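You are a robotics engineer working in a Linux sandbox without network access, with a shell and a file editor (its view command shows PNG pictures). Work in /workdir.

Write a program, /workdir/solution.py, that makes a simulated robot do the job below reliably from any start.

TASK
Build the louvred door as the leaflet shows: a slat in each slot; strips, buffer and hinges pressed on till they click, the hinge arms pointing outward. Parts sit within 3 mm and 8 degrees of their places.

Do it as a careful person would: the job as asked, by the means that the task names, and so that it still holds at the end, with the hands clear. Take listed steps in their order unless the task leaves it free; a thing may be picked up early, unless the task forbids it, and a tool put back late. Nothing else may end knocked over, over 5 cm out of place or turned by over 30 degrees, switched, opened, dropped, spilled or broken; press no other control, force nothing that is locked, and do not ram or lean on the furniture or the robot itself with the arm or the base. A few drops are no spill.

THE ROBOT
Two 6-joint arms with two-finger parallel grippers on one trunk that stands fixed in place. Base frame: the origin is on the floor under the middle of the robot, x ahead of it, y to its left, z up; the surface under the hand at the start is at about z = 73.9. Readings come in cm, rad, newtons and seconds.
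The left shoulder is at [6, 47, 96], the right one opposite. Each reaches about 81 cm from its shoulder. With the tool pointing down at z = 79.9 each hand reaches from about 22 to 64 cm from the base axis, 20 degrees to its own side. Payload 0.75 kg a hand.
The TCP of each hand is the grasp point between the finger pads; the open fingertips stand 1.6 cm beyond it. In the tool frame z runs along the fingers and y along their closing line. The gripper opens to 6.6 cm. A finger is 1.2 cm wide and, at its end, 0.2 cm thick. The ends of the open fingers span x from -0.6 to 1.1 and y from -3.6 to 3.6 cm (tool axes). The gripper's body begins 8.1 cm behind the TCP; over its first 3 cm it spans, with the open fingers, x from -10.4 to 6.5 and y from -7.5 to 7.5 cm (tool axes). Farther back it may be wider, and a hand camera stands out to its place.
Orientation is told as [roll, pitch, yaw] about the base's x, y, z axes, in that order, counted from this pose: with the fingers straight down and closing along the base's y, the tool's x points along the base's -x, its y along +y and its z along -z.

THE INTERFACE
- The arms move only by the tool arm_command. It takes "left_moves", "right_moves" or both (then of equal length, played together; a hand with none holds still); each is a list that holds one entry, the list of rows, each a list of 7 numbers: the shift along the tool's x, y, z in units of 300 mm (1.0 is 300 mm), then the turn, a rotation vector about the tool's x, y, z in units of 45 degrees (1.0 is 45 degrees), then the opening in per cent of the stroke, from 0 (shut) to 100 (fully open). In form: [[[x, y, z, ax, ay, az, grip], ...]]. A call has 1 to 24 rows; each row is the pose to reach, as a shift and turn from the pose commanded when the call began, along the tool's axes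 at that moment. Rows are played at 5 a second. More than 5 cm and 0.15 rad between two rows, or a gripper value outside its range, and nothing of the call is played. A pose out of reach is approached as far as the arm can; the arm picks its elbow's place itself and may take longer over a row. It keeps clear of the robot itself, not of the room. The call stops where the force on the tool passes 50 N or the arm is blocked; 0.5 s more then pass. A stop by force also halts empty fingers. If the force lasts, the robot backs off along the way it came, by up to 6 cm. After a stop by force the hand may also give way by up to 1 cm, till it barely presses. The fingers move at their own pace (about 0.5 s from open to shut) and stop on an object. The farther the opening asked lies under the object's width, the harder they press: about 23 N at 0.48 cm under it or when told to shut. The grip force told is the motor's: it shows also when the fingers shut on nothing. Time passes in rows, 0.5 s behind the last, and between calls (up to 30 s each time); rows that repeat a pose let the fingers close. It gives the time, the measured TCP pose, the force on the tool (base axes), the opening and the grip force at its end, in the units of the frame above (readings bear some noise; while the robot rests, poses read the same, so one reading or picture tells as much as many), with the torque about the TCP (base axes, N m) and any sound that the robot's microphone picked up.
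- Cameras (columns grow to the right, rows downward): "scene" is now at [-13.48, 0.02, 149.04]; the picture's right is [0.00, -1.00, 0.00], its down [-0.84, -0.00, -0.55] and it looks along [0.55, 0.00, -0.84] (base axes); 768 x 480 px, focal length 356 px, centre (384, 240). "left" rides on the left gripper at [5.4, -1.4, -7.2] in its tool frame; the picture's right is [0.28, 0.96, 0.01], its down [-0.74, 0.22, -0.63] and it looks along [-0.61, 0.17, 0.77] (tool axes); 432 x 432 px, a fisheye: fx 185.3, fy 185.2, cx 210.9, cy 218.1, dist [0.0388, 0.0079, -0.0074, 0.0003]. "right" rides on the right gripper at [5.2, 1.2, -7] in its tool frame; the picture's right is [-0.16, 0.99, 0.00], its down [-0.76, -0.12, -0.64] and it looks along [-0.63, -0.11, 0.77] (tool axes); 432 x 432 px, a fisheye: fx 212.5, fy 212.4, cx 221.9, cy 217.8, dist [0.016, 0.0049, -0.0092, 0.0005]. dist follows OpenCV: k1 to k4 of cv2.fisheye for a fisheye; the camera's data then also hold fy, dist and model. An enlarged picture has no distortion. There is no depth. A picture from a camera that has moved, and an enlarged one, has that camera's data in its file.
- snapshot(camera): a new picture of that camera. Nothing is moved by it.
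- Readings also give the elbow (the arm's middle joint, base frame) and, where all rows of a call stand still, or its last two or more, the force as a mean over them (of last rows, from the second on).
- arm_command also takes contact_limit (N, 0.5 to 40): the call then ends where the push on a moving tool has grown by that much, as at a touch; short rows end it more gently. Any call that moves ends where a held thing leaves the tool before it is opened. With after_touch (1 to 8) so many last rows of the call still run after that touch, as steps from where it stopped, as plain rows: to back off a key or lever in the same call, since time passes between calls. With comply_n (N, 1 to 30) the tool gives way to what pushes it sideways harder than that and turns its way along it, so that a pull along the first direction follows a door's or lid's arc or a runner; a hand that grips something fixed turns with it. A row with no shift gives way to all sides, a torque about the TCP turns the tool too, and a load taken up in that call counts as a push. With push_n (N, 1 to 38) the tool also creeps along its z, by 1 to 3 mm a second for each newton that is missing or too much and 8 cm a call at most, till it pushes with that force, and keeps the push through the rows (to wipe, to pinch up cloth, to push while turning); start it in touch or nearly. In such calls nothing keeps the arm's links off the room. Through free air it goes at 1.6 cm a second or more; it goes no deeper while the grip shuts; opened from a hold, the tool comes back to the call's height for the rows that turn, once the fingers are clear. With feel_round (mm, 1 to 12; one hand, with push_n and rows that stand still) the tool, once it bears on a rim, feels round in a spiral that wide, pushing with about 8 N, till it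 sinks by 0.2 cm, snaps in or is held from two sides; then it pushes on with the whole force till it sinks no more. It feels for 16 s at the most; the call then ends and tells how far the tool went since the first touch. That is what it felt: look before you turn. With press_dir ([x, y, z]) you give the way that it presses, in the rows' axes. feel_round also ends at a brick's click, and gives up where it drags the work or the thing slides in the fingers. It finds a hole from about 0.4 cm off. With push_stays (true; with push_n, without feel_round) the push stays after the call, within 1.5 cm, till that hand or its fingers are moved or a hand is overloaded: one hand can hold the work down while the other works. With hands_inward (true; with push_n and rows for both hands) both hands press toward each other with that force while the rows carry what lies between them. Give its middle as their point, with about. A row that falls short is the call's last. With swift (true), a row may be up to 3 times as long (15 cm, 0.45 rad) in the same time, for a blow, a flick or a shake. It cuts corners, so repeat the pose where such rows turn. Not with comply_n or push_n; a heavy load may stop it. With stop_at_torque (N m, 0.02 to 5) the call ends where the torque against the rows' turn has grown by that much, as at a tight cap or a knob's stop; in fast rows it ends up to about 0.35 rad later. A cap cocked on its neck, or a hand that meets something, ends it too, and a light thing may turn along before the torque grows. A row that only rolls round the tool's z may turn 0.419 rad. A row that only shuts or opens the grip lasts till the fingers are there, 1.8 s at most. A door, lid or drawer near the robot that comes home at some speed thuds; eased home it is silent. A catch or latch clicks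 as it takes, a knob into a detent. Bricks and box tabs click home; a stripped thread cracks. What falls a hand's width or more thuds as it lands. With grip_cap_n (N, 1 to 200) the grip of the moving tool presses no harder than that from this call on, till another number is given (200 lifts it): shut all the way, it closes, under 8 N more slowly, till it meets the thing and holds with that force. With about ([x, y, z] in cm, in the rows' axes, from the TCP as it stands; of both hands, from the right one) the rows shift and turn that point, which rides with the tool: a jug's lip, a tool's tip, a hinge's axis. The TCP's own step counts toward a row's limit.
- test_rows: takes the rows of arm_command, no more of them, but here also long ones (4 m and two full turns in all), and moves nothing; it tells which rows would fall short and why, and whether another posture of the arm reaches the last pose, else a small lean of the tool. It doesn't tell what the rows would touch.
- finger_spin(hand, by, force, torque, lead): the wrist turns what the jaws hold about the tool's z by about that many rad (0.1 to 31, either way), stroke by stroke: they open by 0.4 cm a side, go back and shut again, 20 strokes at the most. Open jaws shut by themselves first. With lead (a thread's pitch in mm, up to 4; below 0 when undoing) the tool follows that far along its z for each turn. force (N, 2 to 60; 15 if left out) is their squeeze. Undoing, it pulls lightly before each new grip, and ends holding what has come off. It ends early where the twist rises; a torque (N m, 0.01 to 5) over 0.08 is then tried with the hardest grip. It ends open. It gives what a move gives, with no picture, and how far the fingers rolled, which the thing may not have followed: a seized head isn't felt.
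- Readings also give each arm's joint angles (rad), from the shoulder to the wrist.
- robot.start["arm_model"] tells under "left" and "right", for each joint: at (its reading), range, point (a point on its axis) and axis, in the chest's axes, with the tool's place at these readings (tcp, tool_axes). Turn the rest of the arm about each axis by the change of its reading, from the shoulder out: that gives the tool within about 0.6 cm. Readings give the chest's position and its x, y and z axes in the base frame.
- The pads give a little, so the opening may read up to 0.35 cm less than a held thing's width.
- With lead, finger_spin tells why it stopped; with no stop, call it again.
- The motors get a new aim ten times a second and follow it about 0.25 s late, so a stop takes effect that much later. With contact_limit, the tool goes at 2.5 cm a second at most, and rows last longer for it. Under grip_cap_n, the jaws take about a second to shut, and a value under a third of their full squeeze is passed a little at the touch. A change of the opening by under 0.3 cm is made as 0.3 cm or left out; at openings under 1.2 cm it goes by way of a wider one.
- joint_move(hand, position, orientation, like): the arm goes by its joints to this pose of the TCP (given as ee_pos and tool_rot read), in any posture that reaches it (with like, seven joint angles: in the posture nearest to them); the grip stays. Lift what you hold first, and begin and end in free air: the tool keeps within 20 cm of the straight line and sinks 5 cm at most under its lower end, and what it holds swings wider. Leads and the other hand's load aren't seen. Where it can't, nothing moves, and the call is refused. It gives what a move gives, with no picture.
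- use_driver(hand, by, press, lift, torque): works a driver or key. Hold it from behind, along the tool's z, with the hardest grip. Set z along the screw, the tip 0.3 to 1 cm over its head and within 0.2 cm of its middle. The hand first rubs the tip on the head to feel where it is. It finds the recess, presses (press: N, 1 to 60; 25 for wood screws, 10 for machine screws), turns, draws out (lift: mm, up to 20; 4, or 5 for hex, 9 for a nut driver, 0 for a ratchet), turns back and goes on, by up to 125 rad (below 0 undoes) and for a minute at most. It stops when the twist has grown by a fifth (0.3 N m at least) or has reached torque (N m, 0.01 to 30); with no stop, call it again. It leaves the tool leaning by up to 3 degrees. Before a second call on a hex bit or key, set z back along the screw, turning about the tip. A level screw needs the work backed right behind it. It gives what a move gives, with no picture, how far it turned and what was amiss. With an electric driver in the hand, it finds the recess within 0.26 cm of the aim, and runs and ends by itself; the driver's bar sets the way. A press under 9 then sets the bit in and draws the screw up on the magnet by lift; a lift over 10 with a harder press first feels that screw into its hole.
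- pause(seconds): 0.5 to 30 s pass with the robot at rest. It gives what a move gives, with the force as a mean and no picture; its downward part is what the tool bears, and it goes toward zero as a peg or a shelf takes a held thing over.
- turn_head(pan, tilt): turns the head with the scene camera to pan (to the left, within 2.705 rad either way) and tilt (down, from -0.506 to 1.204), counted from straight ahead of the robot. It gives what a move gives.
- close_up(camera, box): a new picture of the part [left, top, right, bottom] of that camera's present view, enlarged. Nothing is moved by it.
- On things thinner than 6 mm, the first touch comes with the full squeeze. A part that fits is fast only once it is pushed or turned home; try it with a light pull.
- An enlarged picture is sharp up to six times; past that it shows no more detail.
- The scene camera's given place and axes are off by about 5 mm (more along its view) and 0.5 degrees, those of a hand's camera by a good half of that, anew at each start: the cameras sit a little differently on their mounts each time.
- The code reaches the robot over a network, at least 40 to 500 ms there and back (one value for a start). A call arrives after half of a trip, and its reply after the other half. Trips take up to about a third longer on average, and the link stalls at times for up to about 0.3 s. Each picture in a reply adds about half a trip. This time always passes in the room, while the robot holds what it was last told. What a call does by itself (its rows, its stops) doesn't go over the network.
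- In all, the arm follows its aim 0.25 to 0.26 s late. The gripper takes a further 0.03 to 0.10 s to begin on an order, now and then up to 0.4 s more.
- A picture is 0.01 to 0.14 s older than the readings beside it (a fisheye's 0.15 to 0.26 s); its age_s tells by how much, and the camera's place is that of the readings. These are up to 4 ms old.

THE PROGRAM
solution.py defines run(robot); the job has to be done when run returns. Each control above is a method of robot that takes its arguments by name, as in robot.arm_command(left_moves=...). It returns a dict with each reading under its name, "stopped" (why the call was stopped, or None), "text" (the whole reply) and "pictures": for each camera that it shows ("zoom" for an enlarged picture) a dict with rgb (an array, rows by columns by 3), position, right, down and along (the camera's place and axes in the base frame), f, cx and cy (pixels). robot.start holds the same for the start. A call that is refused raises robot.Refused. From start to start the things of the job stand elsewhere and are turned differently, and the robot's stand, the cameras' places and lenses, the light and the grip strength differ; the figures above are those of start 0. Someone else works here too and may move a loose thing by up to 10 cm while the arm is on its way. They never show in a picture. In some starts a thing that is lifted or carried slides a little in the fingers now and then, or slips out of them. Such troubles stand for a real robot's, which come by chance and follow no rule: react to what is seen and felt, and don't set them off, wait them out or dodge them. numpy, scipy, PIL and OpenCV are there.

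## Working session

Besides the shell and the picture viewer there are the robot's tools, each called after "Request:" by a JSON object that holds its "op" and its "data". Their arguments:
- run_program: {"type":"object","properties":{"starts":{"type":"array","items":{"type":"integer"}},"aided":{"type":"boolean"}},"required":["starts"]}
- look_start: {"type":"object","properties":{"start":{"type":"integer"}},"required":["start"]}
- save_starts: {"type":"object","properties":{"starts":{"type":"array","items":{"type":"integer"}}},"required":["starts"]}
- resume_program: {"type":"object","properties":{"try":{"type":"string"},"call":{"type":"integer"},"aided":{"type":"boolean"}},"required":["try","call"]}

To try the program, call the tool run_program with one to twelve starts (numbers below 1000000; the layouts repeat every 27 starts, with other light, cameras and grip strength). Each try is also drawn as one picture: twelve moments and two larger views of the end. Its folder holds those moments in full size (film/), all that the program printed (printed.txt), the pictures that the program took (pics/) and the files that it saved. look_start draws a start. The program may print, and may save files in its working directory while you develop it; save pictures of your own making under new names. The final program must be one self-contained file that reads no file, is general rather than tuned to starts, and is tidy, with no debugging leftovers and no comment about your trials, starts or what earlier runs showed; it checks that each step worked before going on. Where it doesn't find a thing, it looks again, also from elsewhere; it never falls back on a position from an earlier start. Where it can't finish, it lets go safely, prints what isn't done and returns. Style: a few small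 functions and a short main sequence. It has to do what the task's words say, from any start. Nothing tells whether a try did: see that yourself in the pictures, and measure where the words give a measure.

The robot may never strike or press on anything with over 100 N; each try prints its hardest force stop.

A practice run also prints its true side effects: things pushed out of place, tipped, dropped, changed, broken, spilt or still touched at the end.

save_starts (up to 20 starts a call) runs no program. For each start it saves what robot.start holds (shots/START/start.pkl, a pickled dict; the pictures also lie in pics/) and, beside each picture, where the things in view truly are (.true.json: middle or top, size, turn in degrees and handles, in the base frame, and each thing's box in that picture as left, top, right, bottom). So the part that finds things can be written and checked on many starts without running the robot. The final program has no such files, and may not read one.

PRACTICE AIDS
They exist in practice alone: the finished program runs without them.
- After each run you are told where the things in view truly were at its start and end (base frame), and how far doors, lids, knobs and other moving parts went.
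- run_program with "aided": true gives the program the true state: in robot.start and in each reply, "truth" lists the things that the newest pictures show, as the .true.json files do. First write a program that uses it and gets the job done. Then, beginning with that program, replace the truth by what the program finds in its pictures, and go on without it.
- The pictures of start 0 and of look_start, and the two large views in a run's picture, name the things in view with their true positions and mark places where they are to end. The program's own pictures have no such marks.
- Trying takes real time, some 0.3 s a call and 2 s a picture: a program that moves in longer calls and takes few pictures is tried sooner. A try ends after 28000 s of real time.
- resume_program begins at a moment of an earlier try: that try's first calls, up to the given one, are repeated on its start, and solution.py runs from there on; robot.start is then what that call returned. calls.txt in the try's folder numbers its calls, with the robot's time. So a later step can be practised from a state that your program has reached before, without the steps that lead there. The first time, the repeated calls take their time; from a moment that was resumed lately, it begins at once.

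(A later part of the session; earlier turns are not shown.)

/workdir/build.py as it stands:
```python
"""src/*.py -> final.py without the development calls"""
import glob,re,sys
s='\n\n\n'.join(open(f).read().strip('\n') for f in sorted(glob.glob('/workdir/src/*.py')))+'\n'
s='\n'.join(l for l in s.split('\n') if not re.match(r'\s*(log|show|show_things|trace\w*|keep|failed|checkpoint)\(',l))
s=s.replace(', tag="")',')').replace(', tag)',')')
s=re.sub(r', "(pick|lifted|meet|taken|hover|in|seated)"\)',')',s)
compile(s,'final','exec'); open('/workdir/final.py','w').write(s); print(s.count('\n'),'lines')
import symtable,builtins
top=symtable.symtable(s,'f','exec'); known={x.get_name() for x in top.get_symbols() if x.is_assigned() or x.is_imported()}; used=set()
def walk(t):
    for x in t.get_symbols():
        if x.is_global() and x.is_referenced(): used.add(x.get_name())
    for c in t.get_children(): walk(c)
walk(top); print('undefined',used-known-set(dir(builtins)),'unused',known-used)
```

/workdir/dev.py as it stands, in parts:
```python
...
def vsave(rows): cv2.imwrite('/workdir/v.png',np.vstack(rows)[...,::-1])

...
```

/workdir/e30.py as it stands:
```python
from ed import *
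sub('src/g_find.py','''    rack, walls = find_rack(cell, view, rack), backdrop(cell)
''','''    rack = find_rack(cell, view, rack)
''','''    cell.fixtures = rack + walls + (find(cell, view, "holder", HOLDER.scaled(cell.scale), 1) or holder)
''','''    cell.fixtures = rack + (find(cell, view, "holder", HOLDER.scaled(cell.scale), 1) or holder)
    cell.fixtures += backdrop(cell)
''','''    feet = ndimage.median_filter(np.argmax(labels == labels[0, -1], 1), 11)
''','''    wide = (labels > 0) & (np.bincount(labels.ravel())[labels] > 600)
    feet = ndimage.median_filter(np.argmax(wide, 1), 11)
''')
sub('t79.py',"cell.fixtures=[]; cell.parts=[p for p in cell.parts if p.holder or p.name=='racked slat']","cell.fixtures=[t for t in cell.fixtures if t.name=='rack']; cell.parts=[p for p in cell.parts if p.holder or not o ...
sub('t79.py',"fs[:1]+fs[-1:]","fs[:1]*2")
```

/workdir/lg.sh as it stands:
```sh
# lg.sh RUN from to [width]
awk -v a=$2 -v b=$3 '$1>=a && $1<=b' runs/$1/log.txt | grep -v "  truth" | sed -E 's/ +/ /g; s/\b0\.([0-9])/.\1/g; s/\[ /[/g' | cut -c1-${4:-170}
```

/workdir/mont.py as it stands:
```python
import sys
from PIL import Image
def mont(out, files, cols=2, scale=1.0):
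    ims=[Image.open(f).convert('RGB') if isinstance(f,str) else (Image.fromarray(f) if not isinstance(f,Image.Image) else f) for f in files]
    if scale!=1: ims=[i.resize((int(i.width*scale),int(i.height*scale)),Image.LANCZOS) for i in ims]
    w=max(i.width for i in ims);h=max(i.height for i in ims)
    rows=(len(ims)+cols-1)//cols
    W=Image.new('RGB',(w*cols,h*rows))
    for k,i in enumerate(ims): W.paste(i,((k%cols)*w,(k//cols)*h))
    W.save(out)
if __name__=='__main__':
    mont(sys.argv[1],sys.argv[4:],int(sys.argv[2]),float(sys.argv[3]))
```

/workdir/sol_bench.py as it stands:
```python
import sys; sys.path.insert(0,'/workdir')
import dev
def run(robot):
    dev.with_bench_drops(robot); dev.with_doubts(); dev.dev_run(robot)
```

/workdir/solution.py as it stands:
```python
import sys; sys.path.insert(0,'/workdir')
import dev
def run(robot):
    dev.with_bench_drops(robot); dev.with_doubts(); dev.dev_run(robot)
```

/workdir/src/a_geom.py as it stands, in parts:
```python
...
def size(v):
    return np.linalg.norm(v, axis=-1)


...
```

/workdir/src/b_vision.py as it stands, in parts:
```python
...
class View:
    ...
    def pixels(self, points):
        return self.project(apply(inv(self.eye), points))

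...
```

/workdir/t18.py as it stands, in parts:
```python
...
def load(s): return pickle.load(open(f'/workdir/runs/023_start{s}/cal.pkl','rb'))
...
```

Request:
{"op": "run_program", "data": {"starts": [243,247,250,253,254,256,258,261], "aided": true}}

```text
start 243: the program ran to its end; ended at 2036 s after 1268 calls; force stops 0; side effects: none; picture: runs/041_start243/film.png
truly, at the start (base frame, cm): door frame middle [45.3, -2.9, 76.2], turned -101.0 degrees; louvre slat middle [59.4, 41.8, 76.4], turned 0.0 degrees; louvre slat middle [58.7, 38.8, 76.4], turned 0.0 degrees; louvre slat middle [58.0, 35.8, 76.4], turned 0.0 degrees; louvre slat middle [57.3, 32.8, 76.4], turned 0.0 degrees; louvre slat middle [56.6, 29.8, 76.4], turned 0.0 degrees; louvre slat middle [56.0, 26.7, 76.4], turned 0.0 degrees; louvre slat middle [55.3, 23.7, 76.4], turned 0.0 degrees; louvre slat middle [54.6, 20.7, 76.4], turned 0.0 degrees; cover strip middle [39.6, -25.6, 74.7], turned -4.0 degrees; cover strip middle [60.8, -25.3, 74.7], turned -90.0 degrees; door hinge middle [49.5, -43.7, 75.4], turned 123.0 degrees; door hinge middle [33.1, -43.4, 76.0], turned 67.0 degrees; door buffer middle [40.3, -43.4, 74.7], turned -177.0 degrees; hinge holder middle [42.4, -34.7, 74.8], turned -97.0 degrees; slat rack middle [57.0, 31.3, 74.9], turned -103.0 degrees
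truly, at the end (base frame, cm): door frame middle [45.5, -2.7, 76.2], turned -102.0 degrees; louvre slat middle [46.6, 1.8, 75.8], turned 78.0 degrees; louvre slat middle [45.8, -1.2, 75.8], turned 78.0 degrees; louvre slat middle [47.2, 4.9, 75.8], turned -102.0 degrees; louvre slat middle [45.3, -4.2, 75.8], turned 78.0 degrees; louvre slat middle [44.7, -7.3, 75.8], turned 78.0 degrees; louvre slat middle [47.7, 7.9, 75.8], turned 78.0 degrees; louvre slat middle [44.0, -10.3, 75.8], turned 78.0 degrees; louvre slat middle [43.3, -13.3, 75.8], turned 78.0 degrees; cover strip middle [53.4, -4.3, 78.3], turned 78.0 degrees; cover strip middle [37.7, -1.0, 78.3], turned -102.0 degrees; door hinge middle [55.4, -15.8, 78.4], turned -102.0 degrees; door hinge middle [59.9, 5.4, 78.4], turned -102.0 degrees; door buffer middle [35.1, -0.4, 77.8], turned -152.0 degrees; corner post middle [37.6, 80.3, 82.2], turned -96.0 degrees; plinth clip middle [40.4, -73.9, 76.1], turned -95.0 degrees
229 DROP slat
413 DROP slat
762 DROP strip
874 DROP strip
1015 DROP hinge
The door is built.
real 1914 cpu 333

start 247: the program ran to its end; ended at 2203 s after 1221 calls; force stops 0; side effects: none; picture: runs/041_start247/film.png
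truly, at the start (base frame, cm): door frame middle [41.4, -1.5, 77.1], turned 7.0 degrees; louvre slat middle [23.5, 42.1, 77.3], turned 101.0 degrees; louvre slat middle [25.4, 40.0, 77.3], turned 101.0 degrees; louvre slat middle [27.4, 37.8, 77.3], turned 101.0 degrees; louvre slat middle [29.3, 35.7, 77.3], turned 101.0 degrees; louvre slat middle [31.3, 33.5, 77.3], turned 101.0 degrees; louvre slat middle [33.2, 31.4, 77.3], turned 101.0 degrees; louvre slat middle [35.2, 29.2, 77.3], turned 101.0 degrees; louvre slat middle [37.1, 27.1, 77.3], turned 101.0 degrees; cover strip middle [43.3, -21.1, 75.7], turned 12.0 degrees; cover strip middle [45.1, -28.9, 75.7], turned -172.0 degrees; door hinge middle [64.9, -23.2, 76.9], turned -87.0 degrees; door hinge middle [40.2, -46.4, 76.9], turned 109.0 degrees; door buffer middle [67.8, -38.1, 75.7], turned -22.0 degrees; hinge holder middle [46.8, -36.2, 75.8], turned -79.0 degrees; slat rack middle [30.3, 34.6, 75.9], turned -48.0 degrees
truly, at the end (base frame, cm): door frame middle [40.0, 2.0, 77.1], turned 26.0 degrees; louvre slat middle [38.7, 1.4, 76.7], turned 26.0 degrees; louvre slat middle [36.0, 0.2, 76.7], turned 26.0 degrees; louvre slat middle [30.8, -2.3, 76.7], turned -154.0 degrees; louvre slat middle [41.3, 2.7, 76.7], turned 26.0 degrees; louvre slat middle [43.9, 3.9, 76.7], turned 26.0 degrees; louvre slat middle [33.4, -1.1, 76.7], turned -154.0 degrees; louvre slat middle [46.6, 5.2, 76.7], turned 26.0 degrees; louvre slat middle [49.2, 6.4, 76.7], turned 26.0 degrees; cover strip middle [36.7, 8.9, 79.0], turned -154.0 degrees; cover strip middle [43.2, -4.8, 79.0], turned -154.0 degrees; door hinge middle [44.1, 16.9, 79.2], turned 25.0 degrees; door hinge middle [25.8, 8.1, 79.2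], turned 26.0 degrees; door buffer middle [44.3, -6.9, 78.6], turned -102.0 degrees; board rest middle [29.7, 61.0, 75.6], turned -93.0 degrees; cupboard top middle [32.9, 66.6, 78.1], turned -180.0 degrees
213 DROP slat
383 DROP slat
537 F slat is not where it should be
752 DROP strip
844 DROP strip
959 DROP hinge
991 F right arm stopped: stopped in row 8 (rig
The door is built.
real 1995 cpu 328

start 250: the program ran to its end; ended at 2121 s after 1308 calls; force stops 0; side effects: none; picture: runs/041_start250/film.png
truly, at the start (base frame, cm): door frame middle [38.5, 1.7, 76.7], turned -101.0 degrees; louvre slat middle [53.5, 44.4, 76.9], turned -178.0 degrees; louvre slat middle [52.6, 41.6, 76.9], turned -177.0 degrees; louvre slat middle [53.8, 38.8, 76.9], turned -178.0 degrees; louvre slat middle [53.9, 36.0, 76.9], turned -178.0 degrees; louvre slat middle [54.1, 33.1, 76.9], turned -178.0 degrees; louvre slat middle [54.2, 30.3, 76.9], turned -178.0 degrees; louvre slat middle [54.4, 27.5, 76.9], turned -178.0 degrees; louvre slat middle [54.5, 24.7, 76.9], turned -178.0 degrees; cover strip middle [53.5, -16.5, 75.4], turned -88.0 degrees; cover strip middle [36.9, -20.3, 75.4], turned 13.0 degrees; door hinge middle [30.1, -46.8, 76.5], turned 150.0 degrees; door hinge middle [39.8, -44.6, 76.5], turned -59.0 degrees; door buffer middle [22.6, -30.3, 75.4], turned 90.0 degrees; slat rack middle [54.0, 34.5, 75.6], turned -87.0 degrees; hinge holder middle [37.1, -31.7, 75.4], turned -62.0 degrees
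truly, at the end (base frame, cm): door frame middle [38.6, 1.7, 76.7], turned -101.0 degrees; louvre slat middle [39.4, 5.9, 76.3], turned -101.0 degrees; louvre slat middle [38.9, 3.1, 76.3], turned -101.0 degrees; louvre slat middle [39.8, 8.7, 76.3], turned -101.0 degrees; louvre slat middle [38.3, 0.3, 76.3], turned 79.0 degrees; louvre slat middle [40.3, 11.4, 76.3], turned -101.0 degrees; louvre slat middle [37.8, -2.4, 76.3], turned 79.0 degrees; louvre slat middle [37.2, -5.2, 76.3], turned 79.0 degrees; louvre slat middle [36.8, -8.0, 76.3], turned 79.0 degrees; cover strip middle [45.8, 0.4, 78.6], turned -101.0 degrees; cover strip middle [31.4, 3.1, 78.6], turned -101.0 degrees; door hinge middle [47.7, -10.0, 78.7], turned -100.0 degrees; door hinge middle [51.5, 9.3, 78.7], turned -100.0 degrees; door buffer middle [29.0, 3.6, 78.2], turned -157.0 degrees; plinth clip middle [34.8, -73.3, 76.8], turned -98.0 degrees; leg plate middle [41.6, -74.1, 76.6], turned -98.0 degrees
332 DROP slat
430 DROP slat
793 DROP strip
917 DROP strip
1114 DROP hinge
1240 F buffer is not where it should be
The door is built.
real 2034 cpu 312

start 253: the program ran to its end; ended at 2162 s after 1402 calls; force stops 0; side effects: none; picture: runs/041_start253/film.png
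truly, at the start (base frame, cm): door frame middle [42.2, 2.1, 76.5], turned -88.0 degrees; louvre slat middle [36.7, 46.5, 76.7], turned 167.0 degrees; louvre slat middle [37.2, 43.2, 76.7], turned 168.0 degrees; louvre slat middle [36.6, 40.1, 76.7], turned 168.0 degrees; louvre slat middle [35.9, 37.0, 76.7], turned 168.0 degrees; louvre slat middle [35.2, 34.0, 76.7], turned 168.0 degrees; louvre slat middle [34.5, 30.9, 76.7], turned 168.0 degrees; louvre slat middle [33.8, 27.9, 76.7], turned 168.0 degrees; louvre slat middle [33.1, 24.8, 76.7], turned 168.0 degrees; cover strip middle [49.7, -22.8, 75.0], turned -177.0 degrees; cover strip middle [47.9, -28.3, 75.0], turned 10.0 degrees; door hinge middle [66.8, -39.1, 76.3], turned -117.0 degrees; door hinge middle [28.0, -23.5, 76.3], turned 104.0 degrees; door buffer middle [59.0, -3.7, 75.0], turned -94.0 degrees; slat rack middle [35.5, 35.5, 75.2], turned -103.0 degrees; hinge holder middle [44.0, -39.3, 77.8], turned 102.0 degrees
truly, at the end (base frame, cm): door frame middle [38.0, 2.9, 76.5], turned -105.0 degrees; louvre slat middle [40.0, 10.4, 76.1], turned -105.0 degrees; louvre slat middle [39.1, 7.4, 76.1], turned 75.0 degrees; louvre slat middle [38.3, 4.4, 76.1], turned 75.0 degrees; louvre slat middle [37.5, 1.3, 76.1], turned 75.0 degrees; louvre slat middle [40.7, 13.4, 76.1], turned -105.0 degrees; louvre slat middle [36.7, -1.7, 76.1], turned 75.0 degrees; louvre slat middle [35.9, -4.7, 76.1], turned 75.0 degrees; louvre slat middle [35.1, -7.7, 76.1], turned 75.0 degrees; cover strip middle [45.9, 0.8, 78.6], turned -105.0 degrees; cover strip middle [30.2, 4.9, 78.6], turned -105.0 degrees; door hinge middle [47.3, -10.9, 78.7], turned -104.0 degrees; door hinge middle [52.9,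 10.3, 78.7], turned -105.0 degrees; door buffer middle [27.6, 5.6, 78.1], turned 118.0 degrees; cupboard top middle [34.9, 65.9, 77.4], turned -175.0 degrees; board rest middle [34.8, 61.6, 74.8], turned -83.0 degrees
308 DROP slat
657 DROP slat
779 DROP strip
875 DROP strip
945 F strip is not where it should be
1036 DROP hinge
The door is built.
real 2062 cpu 326

start 254: the program ran to its end; ended at 2749 s after 1350 calls; force stops 0; side effects: none; picture: runs/041_start254/film.png
truly, at the start (base frame, cm): door frame middle [40.0, 1.6, 75.6], turned -93.0 degrees; louvre slat middle [43.0, 47.3, 75.8], turned 67.0 degrees; louvre slat middle [41.9, 44.6, 75.8], turned 67.0 degrees; louvre slat middle [40.7, 41.8, 75.8], turned 67.0 degrees; louvre slat middle [39.5, 39.0, 75.8], turned 67.0 degrees; louvre slat middle [38.4, 36.3, 75.8], turned 67.0 degrees; louvre slat middle [37.2, 33.5, 75.8], turned 67.0 degrees; louvre slat middle [36.0, 30.7, 75.8], turned 67.0 degrees; louvre slat middle [34.9, 28.0, 75.8], turned 67.0 degrees; cover strip middle [44.7, -19.3, 74.2], turned 2.0 degrees; cover strip middle [51.7, -24.4, 74.2], turned -176.0 degrees; door hinge middle [37.5, -38.5, 75.4], turned -63.0 degrees; door hinge middle [63.3, -35.1, 75.4], turned -147.0 degrees; door buffer middle [24.5, -21.9, 74.2], turned -125.0 degrees; hinge holder middle [39.7, -32.8, 74.2], turned -90.0 degrees; slat rack middle [38.9, 37.6, 74.4], turned -113.0 degrees
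truly, at the end (base frame, cm): door frame middle [40.3, 1.7, 75.6], turned -94.0 degrees; louvre slat middle [40.9, 9.2, 75.2], turned 86.0 degrees; louvre slat middle [40.5, 6.2, 75.2], turned 86.0 degrees; louvre slat middle [40.3, 3.2, 75.2], turned 86.0 degrees; louvre slat middle [40.1, 0.2, 75.2], turned 86.0 degrees; louvre slat middle [41.0, 12.2, 75.2], turned -94.0 degrees; louvre slat middle [40.0, -2.8, 75.2], turned 86.0 degrees; louvre slat middle [39.6, -5.7, 75.2], turned 86.0 degrees; louvre slat middle [39.4, -8.7, 75.2], turned 86.0 degrees; cover strip middle [48.0, 1.1, 77.6], turned 85.0 degrees; cover strip middle [32.5, 2.4, 77.6], turned -94.0 degrees; door hinge middle [51.4, -9.6, 77.7], turned -94.0 degrees; door hinge middle [53.0, 11.3, 77.7], turned -95.0 degrees; door buffer middle [30.0, 2.6, 77.1], turned 136.0 degrees; slat rack middle [38.9, 37.2, 74.4], turned -114.0 degrees; cupboard top middle [41.0, 70.7, 76.6], turned 173.0 degrees
316 DROP slat
576 DROP slat
691 F left arm stopped: stopped in row 10 (lef
806 DROP strip
905 DROP strip
1021 DROP hinge
1141 F hinge is not where it should be
The door is built.
real 2274 cpu 345

start 256: the program ran to its end; ended at 1957 s after 1269 calls; force stops 0; side effects: none; picture: runs/041_start256/film.png
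truly, at the start (base frame, cm): door frame middle [38.8, -9.8, 76.4], turned -87.0 degrees; louvre slat middle [31.2, 36.5, 76.6], turned 101.0 degrees; louvre slat middle [31.8, 33.5, 76.6], turned 101.0 degrees; louvre slat middle [32.4, 30.4, 76.6], turned 101.0 degrees; louvre slat middle [33.0, 27.4, 76.6], turned 101.0 degrees; louvre slat middle [33.6, 24.3, 76.6], turned 101.0 degrees; louvre slat middle [34.2, 21.3, 76.6], turned 101.0 degrees; louvre slat middle [34.8, 18.2, 76.6], turned 101.0 degrees; louvre slat middle [35.4, 15.2, 76.6], turned 101.0 degrees; cover strip middle [39.7, -32.3, 74.9], turned 10.0 degrees; cover strip middle [42.1, -40.1, 74.9], turned 8.0 degrees; door hinge middle [49.0, -55.9, 76.2], turned 4.0 degrees; door hinge middle [68.0, -34.5, 76.2], turned -106.0 degrees; door buffer middle [70.5, -27.2, 74.9], turned -73.0 degrees; slat rack middle [33.3, 25.9, 75.1], turned -79.0 degrees; hinge holder middle [41.7, -47.6, 75.0], turned -86.0 degrees
truly, at the end (base frame, cm): door frame middle [39.0, -9.7, 76.4], turned -88.0 degrees; louvre slat middle [38.7, -2.0, 75.9], turned 92.0 degrees; louvre slat middle [38.7, -5.1, 75.9], turned 92.0 degrees; louvre slat middle [38.8, -8.2, 75.9], turned 92.0 degrees; louvre slat middle [39.1, -11.3, 75.9], turned 92.0 degrees; louvre slat middle [39.1, -14.4, 75.9], turned 92.0 degrees; louvre slat middle [39.2, -17.5, 75.9], turned 92.0 degrees; louvre slat middle [38.5, 1.1, 75.9], turned 92.0 degrees; louvre slat middle [39.4, -20.6, 75.9], turned 92.0 degrees; cover strip middle [30.9, -10.0, 78.4], turned 92.0 degrees; cover strip middle [47.1, -9.4, 78.4], turned -88.0 degrees; door hinge middle [51.8, -20.1, 78.6], turned -88.0 degrees; door hinge middle [50.9, 1.7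, 78.6], turned -87.0 degrees; door buffer middle [28.3, -10.1, 78.0], turned 97.0 degrees; corner post middle [26.6, 69.0, 81.8], turned -79.0 degrees; corner post middle [32.5, 70.1, 81.8], turned -79.0 degrees
156 DROP slat
587 DROP slat
784 DROP strip
875 DROP strip
967 DROP hinge
1156 F thing is in the right hand's way
The door is built.
real 1873 cpu 318

start 258: the program ran to its end; ended at 1316 s after 635 calls; force stops 0; side effects: lv slat0 on the floor; lv slat5 on the floor; picture: runs/041_start258/film.png
truly, at the start (base frame, cm): door frame middle [43.6, 1.0, 75.2], turned -172.0 degrees; louvre slat middle [48.1, 45.5, 75.4], turned 0.0 degrees; louvre slat middle [48.1, 42.6, 75.4], turned 0.0 degrees; louvre slat middle [48.1, 39.7, 75.4], turned 0.0 degrees; louvre slat middle [48.1, 36.8, 75.4], turned 0.0 degrees; louvre slat middle [48.1, 33.9, 75.4], turned 0.0 degrees; louvre slat middle [48.1, 31.0, 75.4], turned 0.0 degrees; louvre slat middle [48.1, 28.1, 75.4], turned 0.0 degrees; louvre slat middle [48.2, 25.2, 75.4], turned 0.0 degrees; cover strip middle [43.2, -19.3, 73.8], turned 5.0 degrees; cover strip middle [48.7, -26.2, 73.8], turned 3.0 degrees; door hinge middle [26.1, -34.8, 74.4], turned 45.0 degrees; door hinge middle [41.1, -44.1, 75.0], turned 121.0 degrees; door buffer middle [60.5, -35.0, 73.8], turned -119.0 degrees; hinge holder middle [42.9, -33.6, 73.9], turned -93.0 degrees; slat rack middle [48.1, 35.3, 74.0], turned -90.0 degrees
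truly, at the end (base frame, cm): door frame middle [43.8, 0.8, 75.2], turned -171.0 degrees; louvre slat middle [26.0, 40.2, -0.6], turned -22.0 degrees; louvre slat middle [48.1, 1.4, 74.8], turned -171.0 degrees; louvre slat middle [45.2, 1.0, 74.8], turned -171.0 degrees; louvre slat middle [39.5, 0.1, 74.8], turned -171.0 degrees; louvre slat middle [42.4, 0.6, 74.8], turned -171.0 degrees; louvre slat middle [36.7, -0.4, 74.8], turned -171.0 degrees; louvre slat middle [33.8, -0.8, 74.8], turned -171.0 degrees; cover strip middle [43.2, -19.3, 73.8], turned 5.0 degrees; cover strip middle [48.7, -26.2, 73.8], turned 3.0 degrees; door hinge middle [26.1, -34.8, 74.4], turned 45.0 degrees; door hinge middle [41.1, -44.1, 75.0], turned 121.0 degrees; door buffer middle [60.5, -35.0, 73.8], turned -119.0 degrees; plinth clip middle [41.2, -71.5, 75.2], turned -96.0 degrees
186 DROP slat
449 DROP slat
Stopped: a slat is nowhere to be seen.
Not done: 2 x slat, 2 x strip, 2 x hinge, 1 x buffer
real 1166 cpu 282

start 261: the program ran to its end; ended at 2703 s after 1468 calls; force stops 1, the hardest at 50 N; side effects: none; picture: runs/041_start261/film.png
truly, at the start (base frame, cm): door frame middle [39.5, -8.0, 75.3], turned -19.0 degrees; louvre slat middle [52.3, 31.9, 75.5], turned 68.0 degrees; louvre slat middle [51.1, 29.1, 75.5], turned 68.0 degrees; louvre slat middle [50.0, 26.2, 75.5], turned 68.0 degrees; louvre slat middle [48.9, 23.4, 75.5], turned 68.0 degrees; louvre slat middle [47.7, 20.5, 75.5], turned 68.0 degrees; louvre slat middle [46.6, 17.7, 75.5], turned 68.0 degrees; louvre slat middle [45.4, 14.8, 75.5], turned 68.0 degrees; louvre slat middle [44.3, 12.0, 75.5], turned 68.0 degrees; cover strip middle [31.5, -34.2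, 73.9], turned -10.0 degrees; cover strip middle [35.1, -41.1, 73.9], turned -9.0 degrees; door hinge middle [55.6, -50.5, 74.4], turned 6.0 degrees; door hinge middle [27.0, -25.9, 74.4], turned -85.0 degrees; door buffer middle [38.5, -57.5, 73.9], turned -171.0 degrees; slat rack middle [48.3, 22.0, 74.1], turned -112.0 degrees; hinge holder middle [31.2, -47.3, 73.9], turned -100.0 degrees
truly, at the end (base frame, cm): door frame middle [39.2, -10.5, 75.3], turned -29.0 degrees; louvre slat middle [35.3, -8.3, 74.9], turned 151.0 degrees; louvre slat middle [38.0, -9.7, 74.9], turned 151.0 degrees; louvre slat middle [32.6, -6.8, 74.9], turned -29.0 degrees; louvre slat middle [40.6, -11.2, 74.9], turned 151.0 degrees; louvre slat middle [43.3, -12.8, 74.9], turned 151.0 degrees; louvre slat middle [46.0, -14.2, 74.9], turned 151.0 degrees; louvre slat middle [29.9, -5.3, 74.9], turned 151.0 degrees; louvre slat middle [48.6, -15.8, 74.9], turned 151.0 degrees; cover strip middle [35.4, -17.5, 77.4], turned 151.0 degrees; cover strip middle [43.1, -3.6, 77.4], turned 151.0 degrees; door hinge middle [54.6, -5.1, 77.5], turned -30.0 degrees; door hinge middle [35.8, 5.4, 77.5], turned -30.0 degrees; door buffer middle [34.1, -19.7, 76.9], turned -71.0 degrees; corner post middle [40.9, 69.4, 81.1], turned -105.0 degrees; hinge holder middle [31.2, -47.3, 73.9], turned -100.0 degrees
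181 DROP slat
461 DROP slat
770 F left arm stopped: stopped in row 5 (left
954 DROP strip
1095 DROP strip
1290 DROP hinge
The door is built.
real 2410 cpu 388
```

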